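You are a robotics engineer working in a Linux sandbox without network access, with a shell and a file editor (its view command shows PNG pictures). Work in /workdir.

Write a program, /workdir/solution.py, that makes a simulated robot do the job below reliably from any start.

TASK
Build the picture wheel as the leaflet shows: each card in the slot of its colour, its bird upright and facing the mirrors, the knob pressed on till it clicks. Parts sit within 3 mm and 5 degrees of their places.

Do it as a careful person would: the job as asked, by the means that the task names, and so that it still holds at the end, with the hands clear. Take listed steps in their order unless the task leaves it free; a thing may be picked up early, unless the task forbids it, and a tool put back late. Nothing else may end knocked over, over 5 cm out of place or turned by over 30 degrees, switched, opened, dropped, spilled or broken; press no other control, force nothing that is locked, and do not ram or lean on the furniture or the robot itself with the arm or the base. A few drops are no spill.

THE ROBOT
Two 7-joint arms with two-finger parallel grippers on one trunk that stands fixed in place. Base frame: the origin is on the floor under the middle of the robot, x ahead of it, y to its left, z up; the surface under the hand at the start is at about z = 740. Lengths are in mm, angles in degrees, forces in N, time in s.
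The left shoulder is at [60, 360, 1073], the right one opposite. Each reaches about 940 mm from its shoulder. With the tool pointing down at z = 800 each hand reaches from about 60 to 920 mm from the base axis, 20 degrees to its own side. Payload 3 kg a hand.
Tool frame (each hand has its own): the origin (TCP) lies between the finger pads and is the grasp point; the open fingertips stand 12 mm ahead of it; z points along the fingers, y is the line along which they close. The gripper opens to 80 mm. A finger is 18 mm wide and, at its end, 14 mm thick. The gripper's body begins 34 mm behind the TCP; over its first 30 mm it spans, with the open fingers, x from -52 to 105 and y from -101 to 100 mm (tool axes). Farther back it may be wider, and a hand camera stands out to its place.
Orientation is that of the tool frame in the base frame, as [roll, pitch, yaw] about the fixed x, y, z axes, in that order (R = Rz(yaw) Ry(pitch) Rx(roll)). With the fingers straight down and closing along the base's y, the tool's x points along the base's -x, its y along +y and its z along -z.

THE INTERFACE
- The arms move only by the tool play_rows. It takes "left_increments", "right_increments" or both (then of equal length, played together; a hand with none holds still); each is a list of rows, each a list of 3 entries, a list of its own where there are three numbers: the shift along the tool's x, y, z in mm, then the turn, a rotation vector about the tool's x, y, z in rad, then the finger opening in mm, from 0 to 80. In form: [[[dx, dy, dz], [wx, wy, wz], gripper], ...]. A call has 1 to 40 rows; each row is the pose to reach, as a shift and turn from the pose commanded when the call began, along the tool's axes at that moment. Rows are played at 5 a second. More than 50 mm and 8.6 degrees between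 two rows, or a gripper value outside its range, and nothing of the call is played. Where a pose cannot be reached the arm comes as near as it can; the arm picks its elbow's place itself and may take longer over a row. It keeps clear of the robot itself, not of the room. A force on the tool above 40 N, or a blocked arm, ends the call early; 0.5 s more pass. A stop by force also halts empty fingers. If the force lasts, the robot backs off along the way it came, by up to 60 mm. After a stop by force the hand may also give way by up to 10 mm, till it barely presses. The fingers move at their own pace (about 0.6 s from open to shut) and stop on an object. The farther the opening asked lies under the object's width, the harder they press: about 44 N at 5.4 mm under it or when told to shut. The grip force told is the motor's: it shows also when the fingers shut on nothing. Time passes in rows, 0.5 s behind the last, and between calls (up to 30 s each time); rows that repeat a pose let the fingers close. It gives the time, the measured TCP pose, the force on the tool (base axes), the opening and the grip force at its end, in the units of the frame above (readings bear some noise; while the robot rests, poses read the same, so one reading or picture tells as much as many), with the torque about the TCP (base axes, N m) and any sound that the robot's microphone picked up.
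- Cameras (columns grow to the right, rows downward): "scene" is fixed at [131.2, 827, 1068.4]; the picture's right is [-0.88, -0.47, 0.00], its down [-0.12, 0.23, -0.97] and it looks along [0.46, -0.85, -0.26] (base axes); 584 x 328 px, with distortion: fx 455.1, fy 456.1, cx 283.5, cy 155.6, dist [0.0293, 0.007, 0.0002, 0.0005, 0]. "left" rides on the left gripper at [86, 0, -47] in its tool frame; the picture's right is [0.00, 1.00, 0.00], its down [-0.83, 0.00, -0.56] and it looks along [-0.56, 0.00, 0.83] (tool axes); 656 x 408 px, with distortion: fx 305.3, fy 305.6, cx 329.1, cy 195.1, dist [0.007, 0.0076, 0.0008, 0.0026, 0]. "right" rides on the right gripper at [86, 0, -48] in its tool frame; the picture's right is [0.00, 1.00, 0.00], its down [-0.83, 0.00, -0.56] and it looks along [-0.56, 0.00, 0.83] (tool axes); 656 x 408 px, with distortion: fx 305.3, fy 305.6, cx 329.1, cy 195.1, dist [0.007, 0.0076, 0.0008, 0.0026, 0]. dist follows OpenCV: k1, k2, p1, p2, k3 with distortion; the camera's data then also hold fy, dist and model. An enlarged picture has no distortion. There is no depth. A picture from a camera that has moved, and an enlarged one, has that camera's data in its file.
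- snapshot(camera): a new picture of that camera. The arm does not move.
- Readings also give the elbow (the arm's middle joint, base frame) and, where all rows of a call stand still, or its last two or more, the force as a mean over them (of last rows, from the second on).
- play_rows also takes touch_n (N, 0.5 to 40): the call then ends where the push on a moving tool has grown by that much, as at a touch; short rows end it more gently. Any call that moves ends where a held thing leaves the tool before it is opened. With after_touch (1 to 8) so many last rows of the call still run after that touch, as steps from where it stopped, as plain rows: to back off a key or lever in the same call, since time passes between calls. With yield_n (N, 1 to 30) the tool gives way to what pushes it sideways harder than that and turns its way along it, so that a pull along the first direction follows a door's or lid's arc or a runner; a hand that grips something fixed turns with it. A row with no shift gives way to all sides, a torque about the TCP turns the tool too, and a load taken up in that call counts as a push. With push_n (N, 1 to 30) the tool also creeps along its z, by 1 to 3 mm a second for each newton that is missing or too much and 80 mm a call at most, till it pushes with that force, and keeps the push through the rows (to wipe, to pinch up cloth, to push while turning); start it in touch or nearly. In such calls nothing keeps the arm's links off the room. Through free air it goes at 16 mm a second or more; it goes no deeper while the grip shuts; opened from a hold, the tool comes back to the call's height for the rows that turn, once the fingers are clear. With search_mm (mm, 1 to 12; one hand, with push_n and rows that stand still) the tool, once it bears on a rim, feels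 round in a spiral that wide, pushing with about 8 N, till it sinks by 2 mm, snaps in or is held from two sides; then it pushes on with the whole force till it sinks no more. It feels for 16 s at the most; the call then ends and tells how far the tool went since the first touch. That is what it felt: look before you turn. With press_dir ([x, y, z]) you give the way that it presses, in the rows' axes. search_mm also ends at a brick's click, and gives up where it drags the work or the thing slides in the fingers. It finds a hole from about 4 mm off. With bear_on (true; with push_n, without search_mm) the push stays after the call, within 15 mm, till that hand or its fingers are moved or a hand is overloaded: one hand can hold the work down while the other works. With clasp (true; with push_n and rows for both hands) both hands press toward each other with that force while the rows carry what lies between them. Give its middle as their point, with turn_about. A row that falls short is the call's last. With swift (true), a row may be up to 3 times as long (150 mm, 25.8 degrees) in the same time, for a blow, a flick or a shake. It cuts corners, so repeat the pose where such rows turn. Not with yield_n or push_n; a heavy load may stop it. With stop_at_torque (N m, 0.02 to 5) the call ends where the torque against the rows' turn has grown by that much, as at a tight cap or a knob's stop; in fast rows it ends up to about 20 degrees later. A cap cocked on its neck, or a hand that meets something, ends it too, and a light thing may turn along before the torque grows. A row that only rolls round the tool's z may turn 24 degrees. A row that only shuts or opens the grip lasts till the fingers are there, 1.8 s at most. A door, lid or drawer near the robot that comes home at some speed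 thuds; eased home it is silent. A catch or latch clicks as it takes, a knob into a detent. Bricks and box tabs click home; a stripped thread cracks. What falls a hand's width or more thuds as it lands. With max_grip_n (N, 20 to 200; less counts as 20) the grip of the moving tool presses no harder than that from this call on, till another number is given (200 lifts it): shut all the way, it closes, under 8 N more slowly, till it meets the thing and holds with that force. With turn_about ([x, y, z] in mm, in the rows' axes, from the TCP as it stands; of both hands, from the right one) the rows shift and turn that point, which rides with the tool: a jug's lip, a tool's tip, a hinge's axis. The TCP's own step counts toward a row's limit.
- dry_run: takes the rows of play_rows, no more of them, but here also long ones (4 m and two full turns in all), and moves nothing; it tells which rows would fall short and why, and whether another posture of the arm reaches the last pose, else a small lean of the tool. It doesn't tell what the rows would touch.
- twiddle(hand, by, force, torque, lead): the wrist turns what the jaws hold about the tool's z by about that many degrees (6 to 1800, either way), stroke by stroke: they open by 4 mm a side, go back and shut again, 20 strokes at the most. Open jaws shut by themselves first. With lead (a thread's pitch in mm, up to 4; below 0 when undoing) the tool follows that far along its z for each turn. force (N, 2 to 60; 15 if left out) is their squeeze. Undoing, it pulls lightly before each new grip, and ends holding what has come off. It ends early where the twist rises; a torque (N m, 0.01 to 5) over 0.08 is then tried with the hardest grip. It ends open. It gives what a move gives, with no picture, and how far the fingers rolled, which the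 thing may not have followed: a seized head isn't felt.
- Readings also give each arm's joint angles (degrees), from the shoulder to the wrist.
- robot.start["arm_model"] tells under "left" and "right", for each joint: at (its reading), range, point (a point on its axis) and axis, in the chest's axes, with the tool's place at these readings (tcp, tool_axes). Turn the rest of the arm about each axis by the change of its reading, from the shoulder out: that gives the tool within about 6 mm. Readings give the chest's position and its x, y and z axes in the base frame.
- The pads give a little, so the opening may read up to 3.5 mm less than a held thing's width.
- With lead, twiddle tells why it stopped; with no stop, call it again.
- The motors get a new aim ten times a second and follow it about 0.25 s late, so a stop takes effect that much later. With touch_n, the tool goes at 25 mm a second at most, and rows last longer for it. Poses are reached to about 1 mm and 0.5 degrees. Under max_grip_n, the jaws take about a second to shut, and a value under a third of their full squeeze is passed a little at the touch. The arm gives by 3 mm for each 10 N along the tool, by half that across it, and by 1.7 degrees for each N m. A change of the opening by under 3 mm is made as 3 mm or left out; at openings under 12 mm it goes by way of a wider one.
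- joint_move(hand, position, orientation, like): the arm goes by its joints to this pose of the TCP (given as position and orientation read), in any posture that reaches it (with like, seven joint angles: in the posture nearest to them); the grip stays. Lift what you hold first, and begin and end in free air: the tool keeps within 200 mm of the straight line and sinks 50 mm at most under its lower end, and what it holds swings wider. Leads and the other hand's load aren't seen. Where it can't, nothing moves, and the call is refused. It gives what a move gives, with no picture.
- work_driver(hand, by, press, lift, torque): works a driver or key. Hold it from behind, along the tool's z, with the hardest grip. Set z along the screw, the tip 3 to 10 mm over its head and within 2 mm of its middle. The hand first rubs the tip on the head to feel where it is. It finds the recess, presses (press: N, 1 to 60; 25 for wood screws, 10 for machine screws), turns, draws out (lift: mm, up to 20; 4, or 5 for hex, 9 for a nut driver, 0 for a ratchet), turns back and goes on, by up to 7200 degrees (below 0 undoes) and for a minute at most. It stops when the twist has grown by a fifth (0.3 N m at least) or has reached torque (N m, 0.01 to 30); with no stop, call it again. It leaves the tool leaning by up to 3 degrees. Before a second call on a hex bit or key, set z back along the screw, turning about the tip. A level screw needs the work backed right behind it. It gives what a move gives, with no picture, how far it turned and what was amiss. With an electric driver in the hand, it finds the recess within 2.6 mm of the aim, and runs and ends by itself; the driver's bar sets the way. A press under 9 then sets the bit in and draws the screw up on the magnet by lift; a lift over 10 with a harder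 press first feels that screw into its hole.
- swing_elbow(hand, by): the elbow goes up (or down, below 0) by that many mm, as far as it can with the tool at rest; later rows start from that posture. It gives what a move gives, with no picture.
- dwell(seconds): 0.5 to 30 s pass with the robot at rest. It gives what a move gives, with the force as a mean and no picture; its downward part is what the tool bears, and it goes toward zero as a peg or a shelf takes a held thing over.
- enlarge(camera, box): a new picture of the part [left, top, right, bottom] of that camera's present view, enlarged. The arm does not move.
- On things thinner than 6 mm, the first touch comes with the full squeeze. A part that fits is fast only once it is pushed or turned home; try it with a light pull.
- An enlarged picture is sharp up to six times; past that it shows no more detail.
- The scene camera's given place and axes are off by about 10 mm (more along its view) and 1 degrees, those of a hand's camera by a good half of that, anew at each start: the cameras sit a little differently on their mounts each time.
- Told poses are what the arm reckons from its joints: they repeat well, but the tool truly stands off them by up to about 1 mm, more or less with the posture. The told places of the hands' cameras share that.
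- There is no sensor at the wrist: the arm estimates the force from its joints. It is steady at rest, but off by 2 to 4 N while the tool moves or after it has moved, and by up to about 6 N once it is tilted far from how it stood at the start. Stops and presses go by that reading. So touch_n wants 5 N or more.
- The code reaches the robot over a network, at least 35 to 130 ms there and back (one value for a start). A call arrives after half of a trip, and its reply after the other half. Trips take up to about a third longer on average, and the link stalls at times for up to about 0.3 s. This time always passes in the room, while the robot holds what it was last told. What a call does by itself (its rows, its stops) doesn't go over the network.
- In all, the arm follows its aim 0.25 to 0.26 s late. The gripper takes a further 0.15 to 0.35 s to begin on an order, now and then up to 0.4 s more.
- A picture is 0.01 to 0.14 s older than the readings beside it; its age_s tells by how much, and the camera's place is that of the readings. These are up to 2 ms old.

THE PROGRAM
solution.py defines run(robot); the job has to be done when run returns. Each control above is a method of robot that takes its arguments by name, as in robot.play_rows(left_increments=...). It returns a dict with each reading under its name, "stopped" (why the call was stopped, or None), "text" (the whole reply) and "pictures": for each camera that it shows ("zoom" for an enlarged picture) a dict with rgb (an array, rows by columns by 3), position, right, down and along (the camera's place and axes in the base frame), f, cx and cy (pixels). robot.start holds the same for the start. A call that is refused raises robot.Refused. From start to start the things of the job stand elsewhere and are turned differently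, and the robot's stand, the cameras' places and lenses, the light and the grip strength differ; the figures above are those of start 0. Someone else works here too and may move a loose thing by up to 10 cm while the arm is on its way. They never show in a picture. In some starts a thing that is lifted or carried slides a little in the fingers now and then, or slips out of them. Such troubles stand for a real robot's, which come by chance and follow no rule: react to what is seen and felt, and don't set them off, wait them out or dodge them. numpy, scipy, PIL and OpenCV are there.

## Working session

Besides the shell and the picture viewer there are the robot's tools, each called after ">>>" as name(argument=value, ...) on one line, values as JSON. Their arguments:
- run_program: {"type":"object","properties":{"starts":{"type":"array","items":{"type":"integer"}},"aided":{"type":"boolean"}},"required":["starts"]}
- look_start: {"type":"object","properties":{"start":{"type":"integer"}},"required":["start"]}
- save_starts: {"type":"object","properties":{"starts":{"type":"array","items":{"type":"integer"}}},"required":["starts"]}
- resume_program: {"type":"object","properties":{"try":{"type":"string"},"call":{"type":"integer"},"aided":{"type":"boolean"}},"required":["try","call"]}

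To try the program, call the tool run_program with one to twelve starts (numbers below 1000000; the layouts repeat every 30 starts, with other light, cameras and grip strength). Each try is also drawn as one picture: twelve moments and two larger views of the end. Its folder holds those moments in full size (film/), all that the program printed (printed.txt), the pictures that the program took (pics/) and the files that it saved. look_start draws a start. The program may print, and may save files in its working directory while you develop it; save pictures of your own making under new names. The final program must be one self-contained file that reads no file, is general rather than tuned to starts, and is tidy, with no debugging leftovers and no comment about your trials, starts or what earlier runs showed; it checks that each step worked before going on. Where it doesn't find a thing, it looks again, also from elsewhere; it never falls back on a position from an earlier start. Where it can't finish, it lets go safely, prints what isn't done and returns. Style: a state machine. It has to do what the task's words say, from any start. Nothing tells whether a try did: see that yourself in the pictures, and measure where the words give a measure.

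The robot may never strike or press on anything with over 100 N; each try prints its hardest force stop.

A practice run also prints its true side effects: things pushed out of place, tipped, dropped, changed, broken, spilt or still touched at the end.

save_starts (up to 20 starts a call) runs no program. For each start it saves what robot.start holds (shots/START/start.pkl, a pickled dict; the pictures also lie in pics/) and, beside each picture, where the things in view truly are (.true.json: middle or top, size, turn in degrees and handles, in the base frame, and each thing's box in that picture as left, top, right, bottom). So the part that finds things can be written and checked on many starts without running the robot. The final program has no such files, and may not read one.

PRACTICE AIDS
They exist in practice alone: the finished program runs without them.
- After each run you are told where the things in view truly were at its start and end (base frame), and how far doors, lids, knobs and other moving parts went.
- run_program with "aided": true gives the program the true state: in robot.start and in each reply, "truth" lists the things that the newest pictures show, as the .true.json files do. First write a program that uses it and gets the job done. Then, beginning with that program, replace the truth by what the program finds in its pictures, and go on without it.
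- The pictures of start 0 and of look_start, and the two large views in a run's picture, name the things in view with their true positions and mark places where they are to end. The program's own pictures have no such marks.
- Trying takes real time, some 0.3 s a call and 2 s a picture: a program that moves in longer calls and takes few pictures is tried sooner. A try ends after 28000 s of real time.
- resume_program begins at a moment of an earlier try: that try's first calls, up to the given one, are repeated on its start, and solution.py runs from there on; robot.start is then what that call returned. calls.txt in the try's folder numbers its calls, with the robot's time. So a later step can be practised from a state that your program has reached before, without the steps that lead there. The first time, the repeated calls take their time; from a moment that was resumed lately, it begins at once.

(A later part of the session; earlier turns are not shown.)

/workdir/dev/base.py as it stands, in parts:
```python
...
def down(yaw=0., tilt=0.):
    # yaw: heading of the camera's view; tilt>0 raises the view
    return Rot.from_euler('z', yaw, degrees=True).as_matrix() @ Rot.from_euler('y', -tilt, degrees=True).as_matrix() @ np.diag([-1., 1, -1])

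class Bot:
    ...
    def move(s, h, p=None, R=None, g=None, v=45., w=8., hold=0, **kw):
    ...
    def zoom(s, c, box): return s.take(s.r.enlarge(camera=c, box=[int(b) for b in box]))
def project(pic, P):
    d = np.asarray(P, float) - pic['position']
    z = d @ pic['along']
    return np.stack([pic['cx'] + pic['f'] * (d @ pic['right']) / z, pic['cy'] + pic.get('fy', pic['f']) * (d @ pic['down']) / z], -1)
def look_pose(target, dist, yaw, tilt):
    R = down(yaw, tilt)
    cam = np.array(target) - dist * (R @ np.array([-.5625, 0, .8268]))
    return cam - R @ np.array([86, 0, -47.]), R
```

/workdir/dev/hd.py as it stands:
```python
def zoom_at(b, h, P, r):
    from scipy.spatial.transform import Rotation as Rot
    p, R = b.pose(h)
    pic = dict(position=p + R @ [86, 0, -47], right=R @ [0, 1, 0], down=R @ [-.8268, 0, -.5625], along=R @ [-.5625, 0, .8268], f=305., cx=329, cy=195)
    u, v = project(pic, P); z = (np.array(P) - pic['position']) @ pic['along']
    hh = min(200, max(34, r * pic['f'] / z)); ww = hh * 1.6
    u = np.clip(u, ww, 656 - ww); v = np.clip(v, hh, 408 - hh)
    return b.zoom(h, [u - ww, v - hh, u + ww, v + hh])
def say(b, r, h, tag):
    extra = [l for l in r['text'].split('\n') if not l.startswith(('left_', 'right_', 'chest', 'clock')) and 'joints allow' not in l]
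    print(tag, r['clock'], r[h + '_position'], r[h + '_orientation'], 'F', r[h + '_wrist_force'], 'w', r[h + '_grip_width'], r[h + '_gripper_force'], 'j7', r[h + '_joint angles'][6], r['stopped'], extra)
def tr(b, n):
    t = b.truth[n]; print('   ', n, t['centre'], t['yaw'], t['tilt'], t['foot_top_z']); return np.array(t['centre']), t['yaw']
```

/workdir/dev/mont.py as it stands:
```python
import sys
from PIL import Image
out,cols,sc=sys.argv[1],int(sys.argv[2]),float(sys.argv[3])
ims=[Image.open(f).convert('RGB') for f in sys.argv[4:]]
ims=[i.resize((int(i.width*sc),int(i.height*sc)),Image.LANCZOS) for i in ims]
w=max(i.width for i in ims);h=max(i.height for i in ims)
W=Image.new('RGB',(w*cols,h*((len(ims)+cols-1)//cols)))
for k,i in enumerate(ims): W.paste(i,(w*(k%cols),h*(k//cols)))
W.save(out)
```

View /workdir/tmp/a.png

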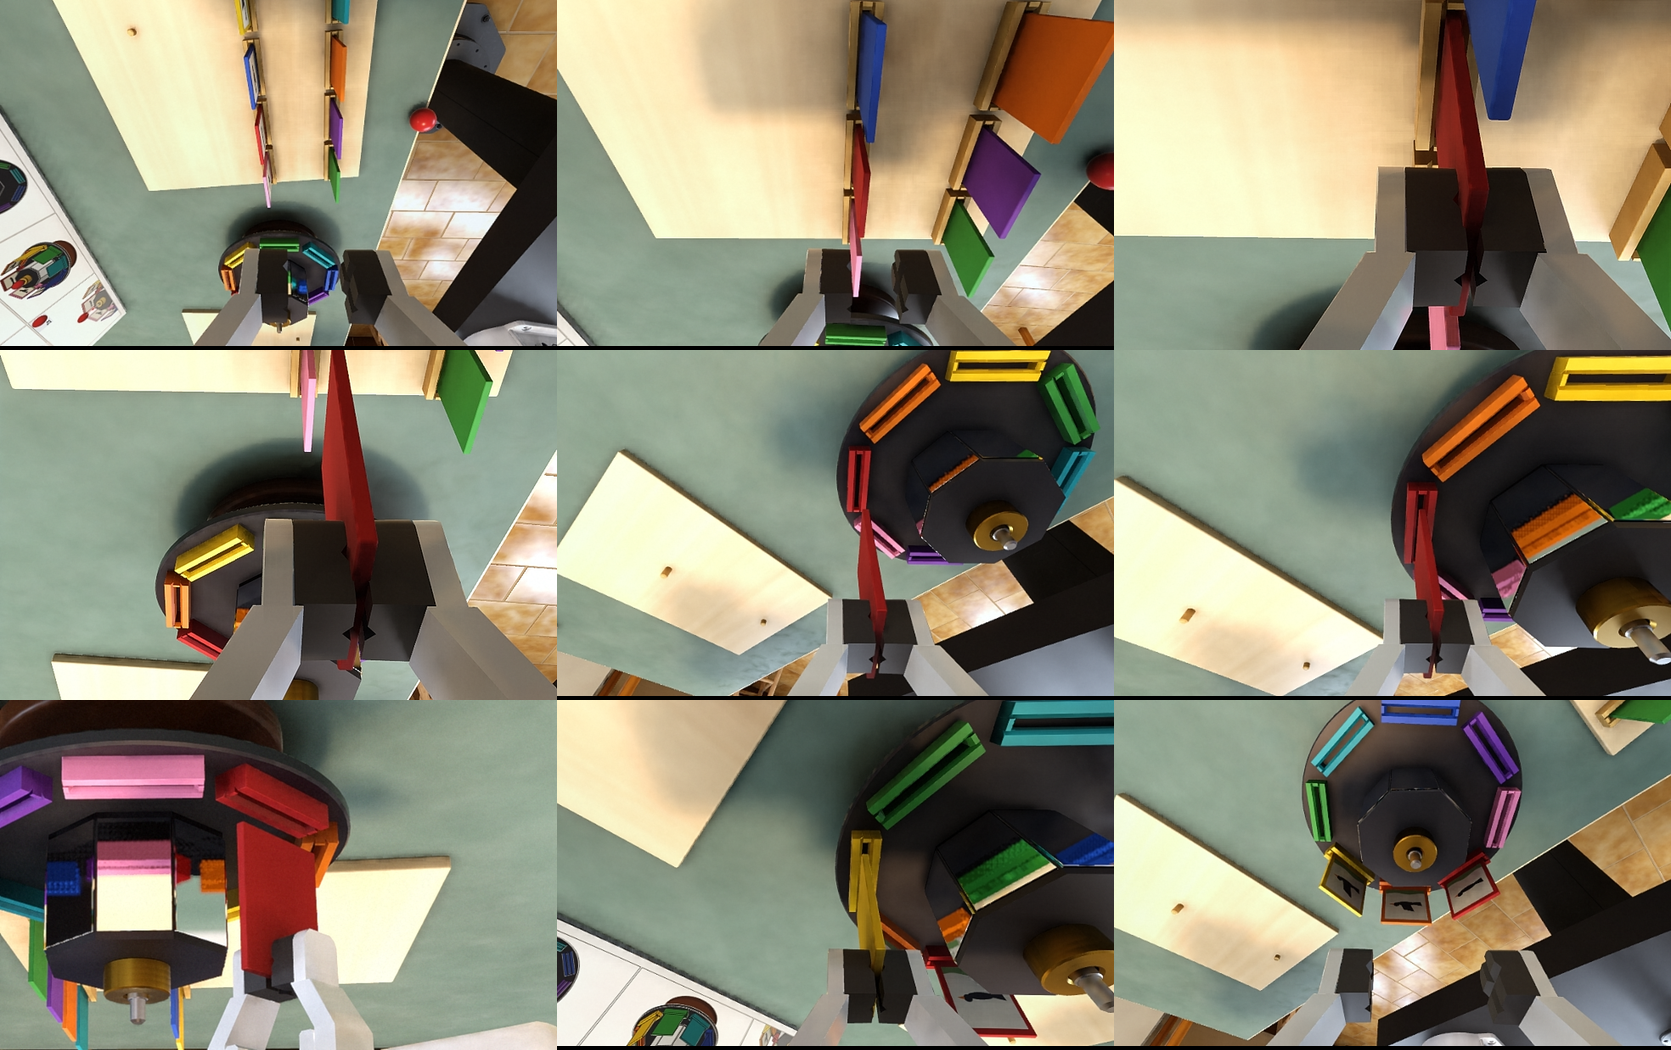

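```bash
cd /workdir
cat > dev/cols.py <<'E'
import pickle,json,numpy as np,cv2,sys
sys.path.insert(0,'dev')
from base import project
np.set_printoptions(precision=2,suppress=True,linewidth=200)
D={}
def samp(p,P,r=1):
    uv=project(p,P); u,v=int(round(uv[0])),int(round(uv[1]))
    if 5<u<650 and 5<v<280: return np.median(p['rgb'][v-r:v+r+1,u-r:u+r+1].reshape(-1,3),0)
for s in range(30):
    st=pickle.load(open(f'shots/{s}/start.pkl','rb'))
    for c in ['left','right']:
        p=st['pictures'][c]; T={t['name']:t for t in json.load(open(f'shots/{s}/pics/000_{c}.true.json'))['things']}
        im=p['rgb'].astype(float)+1
        m=(im[...,1]>im[...,0]*1.03)&(im[...,1]>im[...,2]*.95)&(im[...,1]<im[...,0]*1.6)
        D.setdefault('table',[]).append(np.median(im[m],0))
        def add(k,v):
            if v is not None: D.setdefault(k,[]).append(v)
        if 'walnut wheel foot' in T: add('foot',samp(p,np.array(T['walnut wheel foot']['centre'])+[-35,0,-48],3))
        if 'ball knob' in T: add('knob',samp(p,T['ball knob']['centre'],3))
        if 'brass bearing' in T: add('brass',samp(p,T['brass bearing']['centre'],6))
        if 'platter board' in T: add('board',samp(p,np.array(T['platter board']['centre'])+[-80,-50,0],3))
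        if 'slotted platter' in T:
            t=T['slotted platter']; add('dark',samp(p,np.array(t['centre'])+[-35,0,-8],3))
            for k,n in enumerate('red orange yellow green teal blue purple pink'.split()):
                a=np.radians(t['yaw']+90-45*k); uv=project(p,np.array(t['centre'])+[70*np.cos(a),70*np.sin(a),0]);u,v=int(uv[0]),int(uv[1])
                if 10<u<640 and 10<v<280:
                    q=im[v-7:v+8,u-7:u+8].reshape(-1,3); ch=np.ptp(q,axis=1)/(q.max(1)+40); add(n,np.median(q[ch>np.percentile(ch,70)],0))
for k,v in D.items():
    v=np.array(v); L=np.log(v+8); rg=L[:,0]-L[:,1]; bg=L[:,2]-L[:,1]
    print(f'{k:7s}',len(v),np.median(v,0),'max',np.percentile(v.max(1),[0,100]),'rg',np.percentile(rg,[0,10,50,90,100]),'bg',np.percentile(bg,[0,10,50,90,100]))
print(sorted({(round(pickle.load(open(f'shots/{s}/start.pkl','rb'))['pictures'][c]['f']),pickle.load(open(f'shots/{s}/start.pkl','rb'))['pictures'][c]['rgb'].shape) for s in range(30) for c in ['left','right']}))
from scipy.spatial.transform import Rotation as Rot
for s in range(0,30,4):
    st=pickle.load(open(f'shots/{s}/start.pkl','rb'))
    for c in ['left','right']:
        p=st['pictures'][c];R=Rot.from_euler('xyz',st[c+'_orientation'],degrees=True).as_matrix()
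        print(R.T@(p['position']-st[c+'_position']),(R.T@p['along'])*100,p['cx'],p['cy'],end=' | ')
    print(st['chest position'])
E
python3 dev/cols.py; python3 dev/mont.py tmp/a.png 4 0.62 shots/{4,5,10,13,17,18,19,23,27,29}/pics/000_right.png shots/{18,27}/pics/000_left.png
```

```text
table   60 [108.5 122.   99.5] max [ 86. 163.] rg [-0.17 -0.14 -0.1  -0.06 -0.05] bg [-0.24 -0.22 -0.16 -0.12 -0.08]
foot    29 [109.  60.  31.] max [ 73. 157.] rg [0.45 0.48 0.53 0.59 0.64] bg [-0.63 -0.61 -0.54 -0.45 -0.4 ]
brass   10 [127.5  79.   12.5] max [103. 182.] rg [0.4  0.41 0.44 0.47 0.48] bg [-1.52 -1.51 -1.45 -1.32 -1.29]
board   21 [238. 210. 155.] max [195. 255.] rg [0.02 0.03 0.13 0.17 0.21] bg [-0.34 -0.33 -0.27 -0.2  -0.2 ]
dark    25 [53. 44. 43.] max [35. 78.] rg [0.06 0.09 0.14 0.19 0.22] bg [-0.16 -0.13 -0.03  0.02  0.06]
red     24 [120.5  14.   10. ] max [ 95.5 225. ] rg [0.56 1.61 1.8  1.97 2.11] bg [-0.35 -0.3  -0.2  -0.12 -0.04]
orange  25 [135.  53.   4.] max [106.5 236.5] rg [0.59 0.7  0.85 0.95 1.02] bg [-1.95 -1.88 -1.63 -1.29 -1.04]
yellow  26 [159.   121.75  18.  ] max [112.5 199. ] rg [0.14 0.17 0.25 0.3  0.34] bg [-2.27 -2.   -1.63 -1.26 -1.04]
green   26 [26.25 71.   17.75] max [ 58.  137.5] rg [-1.11 -0.98 -0.88 -0.64 -0.53] bg [-1.33 -1.24 -1.1  -0.81 -0.69]
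teal    26 [10.75 77.25 78.5 ] max [ 59.  136.5] rg [-1.95 -1.83 -1.52 -1.33 -0.91] bg [-0.08 -0.06  0.01  0.04  0.09]
blue    25 [ 39.  63. 131.] max [ 80. 203.] rg [-0.61 -0.57 -0.44 -0.33 -0.24] bg [0.51 0.6  0.75 0.86 0.98]
purple  21 [100.5  47.5 131. ] max [ 86. 199.] rg [0.22 0.54 0.61 0.75 0.82] bg [-0.34  0.71  0.85  1.05  1.13]
pink    22 [106.   40.5  57.5] max [ 70.5 202. ] rg [0.37 0.59 0.78 0.96 1.05] bg [-0.09  0.22  0.32  0.4   0.44]
knob    44 [162.  42.  32.] max [ 76. 247.] rg [-0.08  0.37  1.33  1.52  1.6 ] bg [-0.48 -0.27 -0.16 -0.09 -0.06]
[(305, (408, 656, 3))]
[ 86.8   -0.65 -47.6 ] [-56.25   0.09  82.68] 329.1 195.1 | [ 85.6    0.95 -47.6 ] [-56.25   0.1   82.68] 329.1 195.1 | [-0.1, -0.0, 1073.1]
[ 84.2   -0.11 -47.5 ] [-56.22  -0.2   82.7 ] 329.1 195.1 | [ 87.2    0.25 -47.3 ] [-56.26  -0.18  82.68] 329.1 195.1 | [0.1, -0.0, 1072.8]
[ 86.1  -1.4 -47.1] [-56.16   0.04  82.74] 329.1 195.1 | [ 86.24   1.1  -47.3 ] [-56.21   0.06  82.72] 329.1 195.1 | [0.0, -0.1, 1073.0]
[ 86.    1.4 -47.5] [-56.3    0.    82.64] 329.1 195.1 | [ 85.3  -0.7 -47. ] [-56.33  -0.06  82.63] 329.1 195.1 | [-0.1, -0.1, 1073.0]
[ 86.4  -1.2 -47.4] [-56.28   0.    82.66] 329.1 195.1 | [ 86.12   1.   -47.45] [-56.24  -0.04  82.69] 329.1 195.1 | [0.0, -0.1, 1072.9]
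[ 85.4  -1.6 -47.4] [-56.39  -0.    82.59] 329.1 195.1 | [ 86.6    1.25 -47.2 ] [-56.35  -0.1   82.61] 329.1 195.1 | [0.1, 0.1, 1073.0]
[ 86.1   -1.45 -47.5 ] [-56.22   0.05  82.7 ] 329.1 195.1 | [ 86.08   0.78 -47.55] [-56.19   0.02  82.72] 329.1 195.1 | [0.0, 0.0, 1073.0]
[ 85.32  -0.95 -47.45] [-56.17   0.04  82.74] 329.1 195.1 | [ 86.6    0.75 -47.4 ] [-56.25   0.05  82.68] 329.1 195.1 | [0.0, 0.1, 1073.2]
```

View /workdir/tmp/a.png

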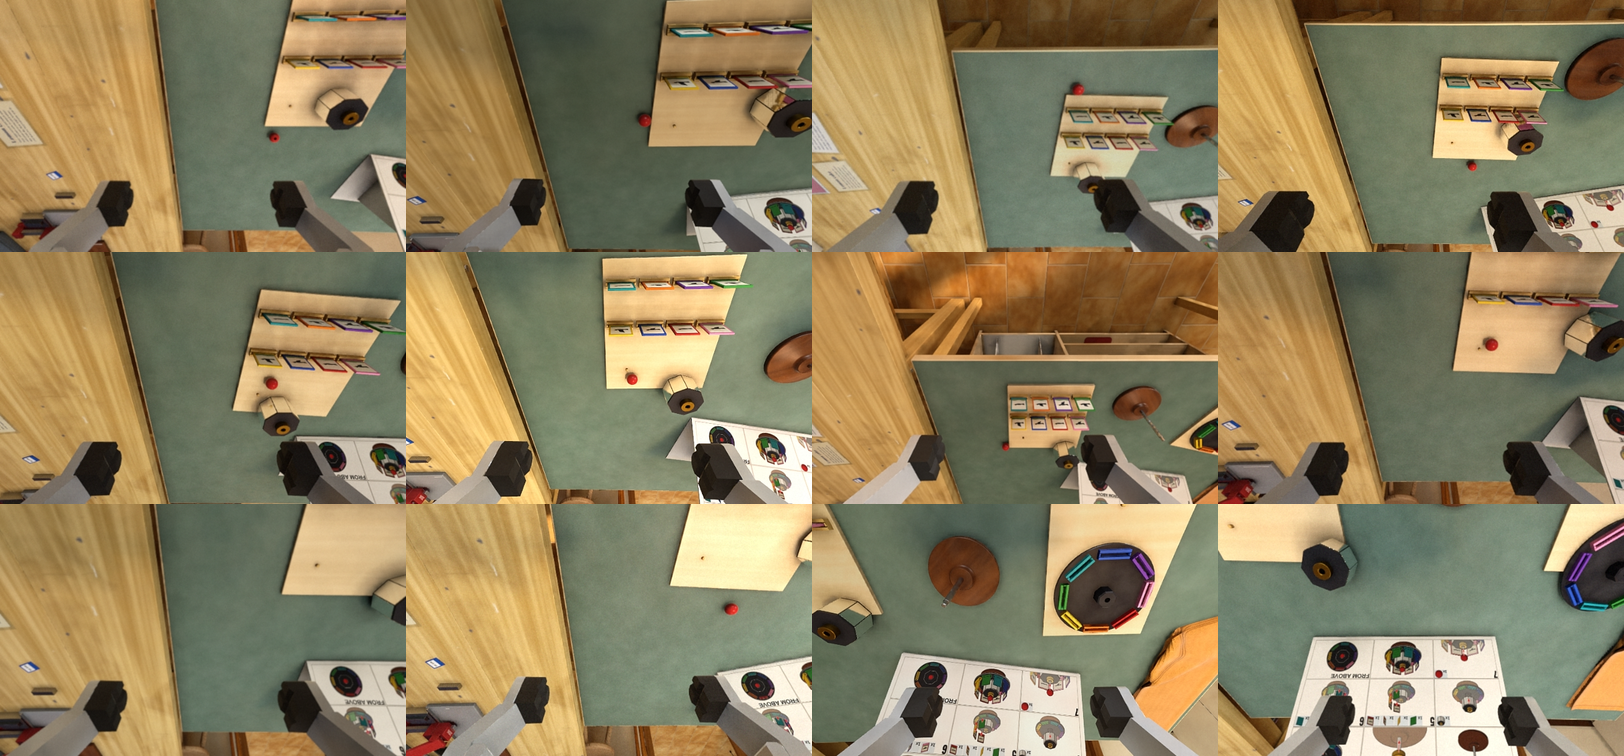

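```bash
cd /workdir
cat > dev/ex4.py <<'E'
def run(robot):
    b = Bot(robot); log = []
    def keep(tag, h, r):
        p = dict(r['pictures']['zoom']); log.append(dict(tag=tag, hand=h, pic=p, state={k: v for k, v in b.last.items() if k.startswith(('left_', 'right_'))}, truth=dict(b.truth)))
    def see(tag, h, P, dist, yaw, tilt, r):
        b.move(h, *look_pose(P, dist, yaw, tilt), hold=1); keep(tag, h, zoom_at(b, h, P, r))
    b.move('left', [495, 230, 1100], down(0, -12)); keep('over', 'left', b.zoom('left', [0, 0, 656, 408]))
    b.move('right', [495, -260, 1100], down(0, -12)); keep('over', 'right', b.zoom('right', [0, 0, 656, 408]))
    T = {k: np.array(v['centre']) for k, v in b.truth.items()}
    P = T['slotted platter']
    for d, yaw, tilt in [(270, 0, -20), (200, 70, -5), (280, 0, 15), (200, -70, -5), (230, -150, -10)]: see('platter', 'left', P, d, yaw, tilt, 90)
    P = T['brass bearing']
    for d, yaw, tilt in [(180, -90, 0), (170, 0, -10), (180, 50, 10)]: see('bearing', 'left', P, d, yaw, tilt, 25)
    P = T['walnut wheel foot']
    b.move('left', [P[0] - 50, P[1] + 100, 1000], down(0))
    for d, yaw, tilt in [(260, 0, -10), (250, -80, 25)]: see('foot', 'left', P, d, yaw, tilt, 75)
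    keep('tip', 'left', zoom_at(b, 'left', P + [0, 0, 50], 15))
    b.move('left', [450, 330, 1000], down(-90))
    P = T['mirror drum']
    for d, yaw, tilt in [(230, 0, -15), (210, 70, 0), (210, -60, 0)]: see('drum', 'right', P, d, yaw, tilt, 55)
    P = (T['purple bird card'] + T['blue bird card']) / 2
    for d, yaw, tilt in [(300, 0, 5), (280, 50, 0)]: see('cards', 'right', P, d, yaw, tilt, 100)
    see('card', 'right', T['purple bird card'], 200, 30, 10, 40)
    P = T['ball knob']
    for d, yaw, tilt in [(180, 0, 0), (180, 90, 0)]: see('knob', 'right', P, d, yaw, tilt, 22)
    b.move('right', P + [0, 0, 60], down(90), g=40); b.move('right', P + [0, 0, 6], v=15, touch_n=10)
    say(b, b.move('right', g=0, max_grip_n=40), 'right', 'shut')
    b.move('right', P + [0, 0, 200])
    K = np.array([430., -120, 1000])
    b.move('right', K, down(90), hold=1); keep('held', 'right', zoom_at(b, 'right', K - [0, 0, 6], 18))
    b.move('left', *look_pose(K, 260, -90, 56), hold=1); keep('held0', 'left', zoom_at(b, 'left', K - [0, 0, 6], 22))
    say(b, b.move('right', K, down(90, 65), hold=1), 'right', 'tilt'); keep('held65', 'left', zoom_at(b, 'left', K + [0, 5, -3], 22)); say(b, b.last, 'left', 'obs')
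    b.move('right', P + [0, 0, 200], down(90)); b.move('right', P + [0, 0, 8]); b.move('right', g=40); b.move('right', P + [0, 0, 100])
    pickle.dump(log, open('log.pkl', 'wb'))
E
cat dev/base.py dev/hd.py dev/ex4.py > solution.py
```

```text
(no output)
```

>>> run_program(starts=[2,18,4], aided=true)

```text
start 2: the program ran to its end; ended at 75 s after 57 calls; force stops 0; side effects: none; picture: runs/008_start2/film.png
truly, at the start (base frame, mm): walnut wheel foot middle [454.0, 73.0, 799.0], turned 107.0 degrees; brass bearing middle [451.0, 318.0, 753.0], turned -44.0 degrees; slotted platter middle [615.0, 326.0, 762.0], turned -47.0 degrees; mirror drum middle [694.0, -70.0, 775.0], turned -140.0 degrees; red bird card middle [567.0, -186.0, 774.0], turned -91.0 degrees; orange bird card middle [496.0, -239.0, 774.0], turned -91.0 degrees; yellow bird card middle [565.0, -294.0, 774.0], turned -91.0 degrees; green bird card middle [497.0, -131.0, 774.0], turned -91.0 degrees; teal bird card middle [495.0, -293.0, 774.0], turned -91.0 degrees; blue bird card middle [566.0, -240.0, 774.0], turned -91.0 degrees; purple bird card middle [497.0, -185.0, 774.0], turned -91.0 degrees; pink bird card middle [567.0, -132.0, 774.0], turned -91.0 degrees; ball knob middle [717.0, -301.0, 759.0], turned -5.0 degrees; bird card board middle [591.0, -213.0, 748.0], turned -91.0 degrees; platter board middle [580.0, 327.0, 750.0], turned -92.0 degrees
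truly, at the end (base frame, mm): walnut wheel foot middle [454.0, 73.0, 799.0], turned 107.0 degrees; brass bearing middle [451.0, 318.0, 753.0], turned -44.0 degrees; slotted platter middle [615.0, 326.0, 762.0], turned -47.0 degrees; mirror drum middle [694.0, -70.0, 775.0], turned -140.0 degrees; red bird card middle [567.0, -186.0, 774.0], turned -91.0 degrees; orange bird card middle [496.0, -239.0, 774.0], turned -91.0 degrees; yellow bird card middle [565.0, -294.0, 774.0], turned -91.0 degrees; green bird card middle [497.0, -131.0, 774.0], turned -91.0 degrees; teal bird card middle [495.0, -293.0, 774.0], turned -91.0 degrees; blue bird card middle [566.0, -240.0, 774.0], turned -91.0 degrees; purple bird card middle [497.0, -185.0, 774.0], turned -91.0 degrees; pink bird card middle [567.0, -132.0, 774.0], turned -91.0 degrees; ball knob middle [717.0, -302.0, 759.0], turned -6.0 degrees; bird card board middle [591.0, -213.0, 748.0], turned -91.0 degrees; picture wheel leaflet middle [893.0, 18.0, 873.0], turned -86.0 degrees; platter board middle [580.0, 327.0, 750.0], turned -92.0 degrees
shut 58.6 [717.0, -300.3, 764.6] [-179.9, -0.1, -89.9] F [0.4, -1.6, -0.4] w 22.5 26.2 j7 -82.2 None []
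tilt 68.4 [429.6, -119.8, 1000.9] [-179.9, 65.2, -89.9] F [0.6, 2.6, -0.7] w 22.5 25.9 j7 -137.5 None []
obs 68.4 [429.7, 54.3, 1042.9] [-179.7, 55.9, 90.5] F [0.9, -1.3, 0.1] w 79.9 0.0 j7 -103.6 None []

start 18: the program ran to its end; ended at 76 s after 57 calls; force stops 0; side effects: none; picture: runs/008_start18/film.png
truly, at the start (base frame, mm): walnut wheel foot middle [653.0, 21.0, 799.0], turned -47.0 degrees; brass bearing middle [521.0, 270.0, 752.0], turned -50.0 degrees; slotted platter middle [690.0, 261.0, 762.0], turned -44.0 degrees; mirror drum middle [731.0, -207.0, 779.0], turned -152.0 degrees; red bird card middle [578.0, -240.0, 774.0], turned -88.0 degrees; orange bird card middle [510.0, -296.0, 774.0], turned -88.0 degrees; yellow bird card middle [581.0, -348.0, 774.0], turned -88.0 degrees; green bird card middle [507.0, -188.0, 774.0], turned -88.0 degrees; teal bird card middle [511.0, -350.0, 774.0], turned -88.0 degrees; blue bird card middle [580.0, -294.0, 774.0], turned -88.0 degrees; purple bird card middle [508.0, -242.0, 774.0], turned -88.0 degrees; pink bird card middle [577.0, -186.0, 774.0], turned -88.0 degrees; ball knob middle [701.0, -317.0, 759.0], turned 159.0 degrees; platter board middle [655.0, 260.0, 750.0], turned -89.0 degrees; bird card board middle [604.0, -266.0, 748.0], turned -88.0 degrees; picture wheel leaflet middle [965.0, 40.0, 873.0], turned -100.0 degrees
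truly, at the end (base frame, mm): walnut wheel foot middle [653.0, 21.0, 799.0], turned -47.0 degrees; brass bearing middle [521.0, 270.0, 752.0], turned -50.0 degrees; slotted platter middle [690.0, 261.0, 762.0], turned -44.0 degrees; mirror drum middle [731.0, -207.0, 779.0], turned -152.0 degrees; red bird card middle [578.0, -240.0, 774.0], turned -88.0 degrees; orange bird card middle [510.0, -296.0, 774.0], turned -88.0 degrees; yellow bird card middle [581.0, -348.0, 774.0], turned -88.0 degrees; green bird card middle [507.0, -188.0, 774.0], turned -88.0 degrees; blue bird card middle [580.0, -294.0, 774.0], turned -88.0 degrees; purple bird card middle [508.0, -242.0, 774.0], turned -88.0 degrees; pink bird card middle [577.0, -186.0, 774.0], turned -88.0 degrees; ball knob middle [699.0, -316.0, 759.0], turned 159.0 degrees; bird card board middle [604.0, -266.0, 748.0], turned -88.0 degrees; platter board middle [655.0, 260.0, 750.0], turned -89.0 degrees; picture wheel leaflet middle [965.0, 40.0, 873.0], turned -100.0 degrees
shut 60.5 [701.4, -317.4, 764.7] [180.0, 0.2, -89.7] F [-1.0, 1.6, -0.6] w 22.1 23.8 j7 -86.4 None []
tilt 69.5 [430.4, -119.6, 1001.1] [-179.8, 65.0, -89.6] F [-1.5, 3.1, 0.1] w 22.1 23.8 j7 -137.2 None []
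obs 69.5 [429.5, 53.3, 1044.3] [179.6, 56.1, 89.5] F [-3.0, 0.5, 2.2] w 80.0 0.0 j7 -121.0 None []

start 4: the program ran to its end; ended at 79 s after 57 calls; force stops 0; side effects: none; picture: runs/008_start4/film.png
truly, at the start (base frame, mm): walnut wheel foot middle [372.0, -8.0, 799.0], turned 78.0 degrees; brass bearing middle [386.0, 336.0, 753.0], turned -100.0 degrees; slotted platter middle [519.0, 312.0, 762.0], turned -55.0 degrees; mirror drum middle [549.0, -187.0, 779.0], turned -42.0 degrees; red bird card middle [455.0, -183.0, 774.0], turned -90.0 degrees; orange bird card middle [385.0, -237.0, 774.0], turned -90.0 degrees; yellow bird card middle [455.0, -291.0, 774.0], turned -90.0 degrees; green bird card middle [385.0, -129.0, 774.0], turned -90.0 degrees; teal bird card middle [385.0, -291.0, 774.0], turned -90.0 degrees; blue bird card middle [455.0, -237.0, 774.0], turned -90.0 degrees; purple bird card middle [385.0, -183.0, 774.0], turned -90.0 degrees; pink bird card middle [455.0, -129.0, 774.0], turned -90.0 degrees; ball knob middle [640.0, -293.0, 751.0], turned -91.0 degrees; picture wheel leaflet middle [830.0, 159.0, 873.0], turned -100.0 degrees; bird card board middle [480.0, -210.0, 748.0], turned -90.0 degrees
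truly, at the end (base frame, mm): walnut wheel foot middle [372.0, -8.0, 799.0], turned 78.0 degrees; brass bearing middle [386.0, 336.0, 753.0], turned -100.0 degrees; slotted platter middle [519.0, 312.0, 762.0], turned -55.0 degrees; mirror drum middle [554.0, -187.0, 779.0], turned -41.0 degrees; red bird card middle [458.0, -185.0, 774.0], turned -89.0 degrees; orange bird card middle [392.0, -239.0, 774.0], turned -89.0 degrees; yellow bird card middle [463.0, -293.0, 774.0], turned -89.0 degrees; green bird card middle [391.0, -131.0, 774.0], turned -89.0 degrees; blue bird card middle [463.0, -239.0, 774.0], turned -89.0 degrees; purple bird card middle [388.0, -186.0, 774.0], turned -89.0 degrees; pink bird card middle [458.0, -131.0, 774.0], turned -89.0 degrees; ball knob middle [640.0, -293.0, 751.0], turned -90.0 degrees; bird card board middle [487.0, -211.0, 748.0], turned -89.0 degrees; platter board middle [485.0, 318.0, 750.0], turned -100.0 degrees
shut 62.0 [639.9, -293.2, 760.3] [179.9, 0.2, -90.1] F [-0.8, 0.5, 8.8] w 22.3 31.7 j7 -102.8 None []
tilt 71.5 [429.7, -120.3, 1000.7] [-180.0, 65.2, -90.1] F [0.6, 1.0, 1.1] w 22.3 32.0 j7 -121.8 None []
obs 71.5 [429.0, 52.9, 1043.5] [-179.8, 55.8, 90.1] F [-1.4, -1.4, -0.1] w 80.0 0.0 j7 -95.5 None []
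```

```bash
cd /workdir; ls runs; ls runs/*start18
```

```text
002_start1
004_start0
005_start0
006_start0
007_start0
008_start18
008_start2
008_start4
calls.txt
film
film.png
log.pkl
pics
printed.txt
solution.py
```

```bash
cd /workdir
python3 - <<'E'
import pickle,numpy as np,cv2
from scipy.spatial.transform import Rotation as Rot
np.set_printoptions(precision=2,suppress=True,linewidth=200)
L={s:pickle.load(open(f'runs/008_start{s}/log.pkl','rb')) for s in (2,18,4)}
M=[]
for e in L[2]:
    p=e['pic'];h=e['hand'];R=Rot.from_euler('xyz',e['state'][h+'_orientation'],degrees=True).as_matrix()
    if h=='left': M.append(np.r_[R.T@(p['position']-e['state'][h+'_position']),(R.T@p['along'])*100])
print(np.mean(M,0),np.std(M,0)); print([e['tag'] for e in L[2]])
pick=[(2,0),(2,1),(18,7),(18,8),(2,11),(2,12),(2,14),(18,16),(4,19),(4,20),(4,21),(2,21),(2,22),(2,23),(18,23),(4,23)]
ims=[cv2.resize(L[s][i]['pic']['rgb'],(400,250),interpolation=cv2.INTER_AREA) for s,i in pick]
cv2.imwrite('tmp/a.png',np.vstack([np.hstack(ims[i:i+4]) for i in range(0,16,4)])[...,::-1])
E
```

```text
[ 85.17  -0.   -47.16 -56.2   -0.01  82.71] [0.52 0.88 0.25 0.05 0.07 0.03]
['over', 'over', 'platter', 'platter', 'platter', 'platter', 'platter', 'bearing', 'bearing', 'bearing', 'foot', 'foot', 'tip', 'drum', 'drum', 'drum', 'cards', 'cards', 'card', 'knob', 'knob', 'held', 'held0', 'held65']
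```

View /workdir/tmp/a.png

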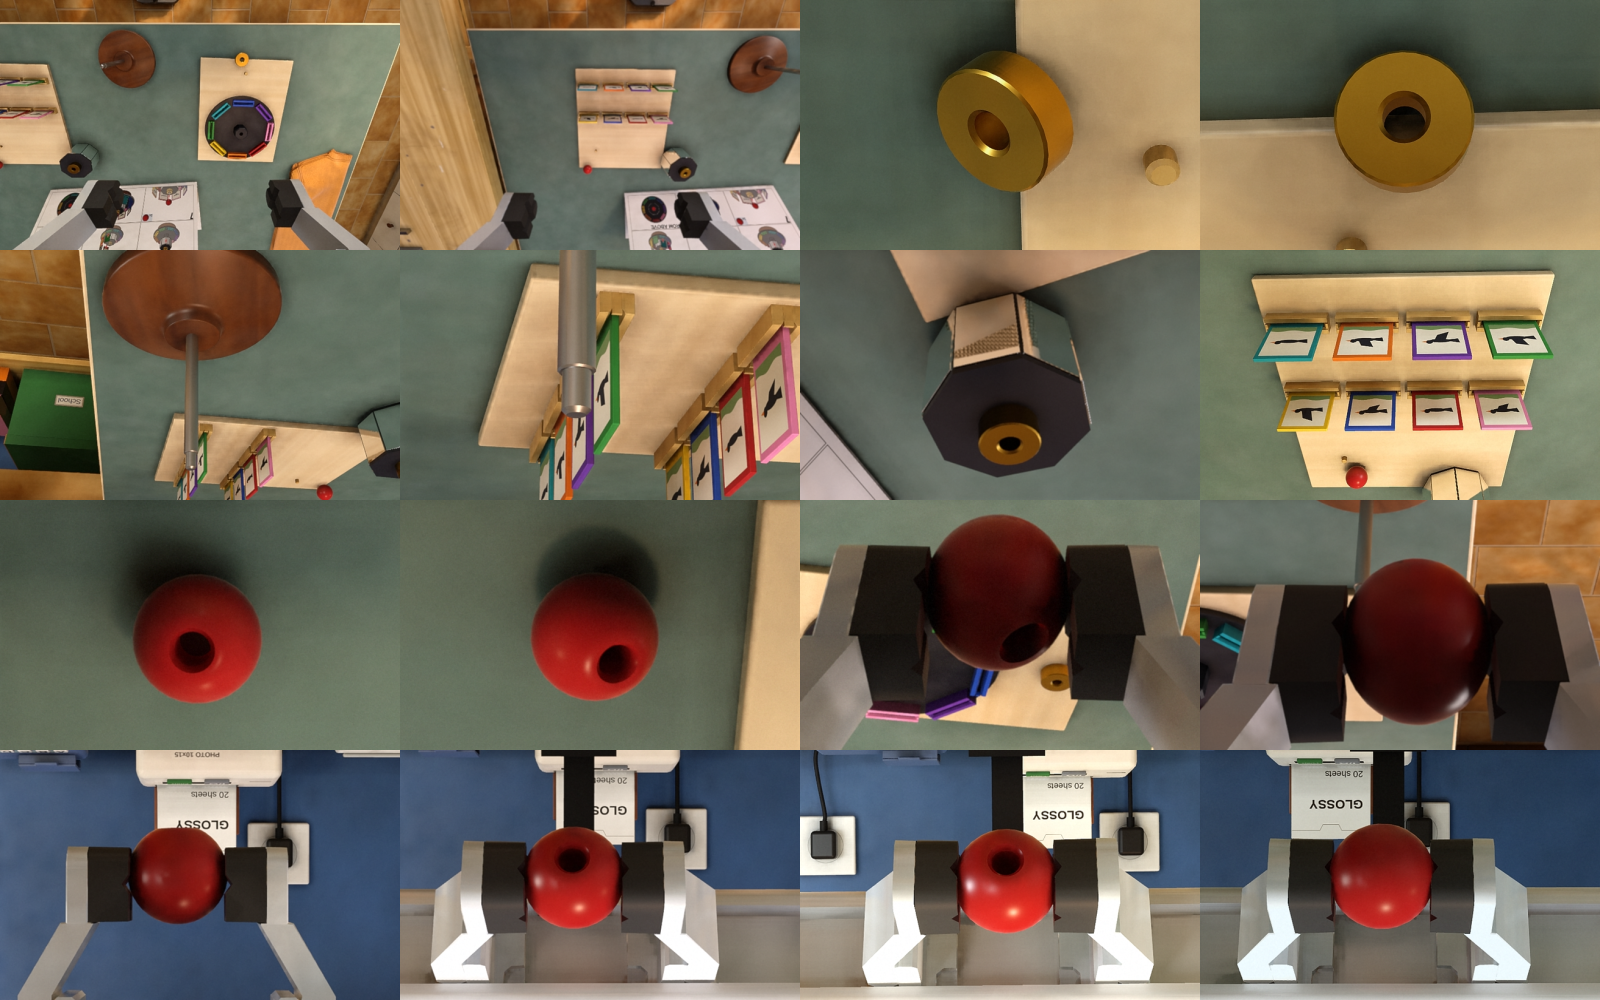

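```bash
cd /workdir; python3 - <<'E'
import pickle,numpy as np,cv2
from scipy.spatial.transform import Rotation as Rot
np.set_printoptions(precision=1,suppress=True,linewidth=200)
for s in (2,18):
  L=pickle.load(open(f'runs/008_start{s}/log.pkl','rb'))
  for h in ('left','right'):
    A=[];B=[]
    for e in L:
        if e['hand']!=h: continue
        p=e['pic'];R=Rot.from_euler('xyz',e['state'][h+'_orientation'],degrees=True).as_matrix()
        d=p['position']-e['state'][h+'_position']
        A.append(np.hstack([R,np.eye(3)]));B.append(d)
        if s==2 and h=='left': print(e['tag'],np.array(e['state'][h+'_position']),np.array(e['state'][h+'_orientation']),R.T@d-[86,0,-47.3], d-R@[86,0,-47.3])
    A=np.vstack(A);B=np.hstack(B);x=np.linalg.lstsq(A,B,rcond=None)[0];print(s,h,x,np.std(A@x-B).round(2))
E
```

```text
over [ 494.1  230.4 1100.5] [-179.8  -11.7 -179.8] [-1.4 -0.5  0.2] [ 1.3 -0.5 -0.5]
platter [613.7 325.5 949.2] [-179.9  -20.2  179.9] [-0.7 -0.8 -0.4] [ 0.8 -0.8  0.1]
platter [609.2 311.4 882.7] [ 179.9   -5.1 -110. ] [ 0.4 -1.1  0.4] [ 0.9 -0.7 -0.4]
platter [497.8 325.7 921.1] [180.   15.2 179.8] [-1.2 -0.6  0.3] [ 1.2 -0.6  0. ]
platter [609.8 341.3 882. ] [-179.7   -4.8  110.1] [-1.   0.6 -0.3] [ 1.  -0.7  0.2]
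platter [630.5 335.2 911.1] [-179.9  -10.2   30. ] [0.1 1.2 0.1] [ 0.7 -1.  -0.1]
bearing [451.1 333.  855.1] [-179.9   -0.2   89.9] [-0.6  1.2  0.3] [ 1.2 -0.6 -0.3]
bearing [457.5 318.3 846.6] [ 180.    -9.9 -179.9] [-1.4 -0.7 -0.1] [ 1.4 -0.7 -0.2]
bearing [429.9 292.9 850.7] [-179.7    9.9 -130. ] [-0.5 -1.3 -0.1] [ 1.3 -0.4  0.2]
foot [423.1  72.7 974.9] [-180.   -10.1 -179.9] [-1.4 -1.   0. ] [ 1.4 -1.  -0.2]
foot [433.9 188.1 919.8] [-179.9   25.2   99.9] [-1.   0.6  0.2] [ 0.8 -0.9  0.2]
tip [433.9 188.1 919.8] [-179.9   25.2   99.9] [-1.2  0.6  0.2] [ 0.8 -1.1  0.3]
held0 [ 429.8   54.5 1042.7] [-179.7   55.9   90.5] [-0.9  0.7  0.5] [ 0.7 -0.9  0.5]
held65 [ 429.7   54.3 1042.9] [-179.7   55.9   90.5] [-0.7  1.   0.5] [ 1.  -0.8  0.3]
2 left [ 85.7  -0.  -47.1   0.9  -0.7   0.1] 0.19
2 right [ 85.8  -0.  -47.5  -0.9   0.3  -0.1] 0.17
18 left [ 85.8   0.1 -47.2  -1.    0.9   0.1] 0.18
18 right [ 85.9   0.  -48.    1.1  -0.2  -0.6] 0.15
```

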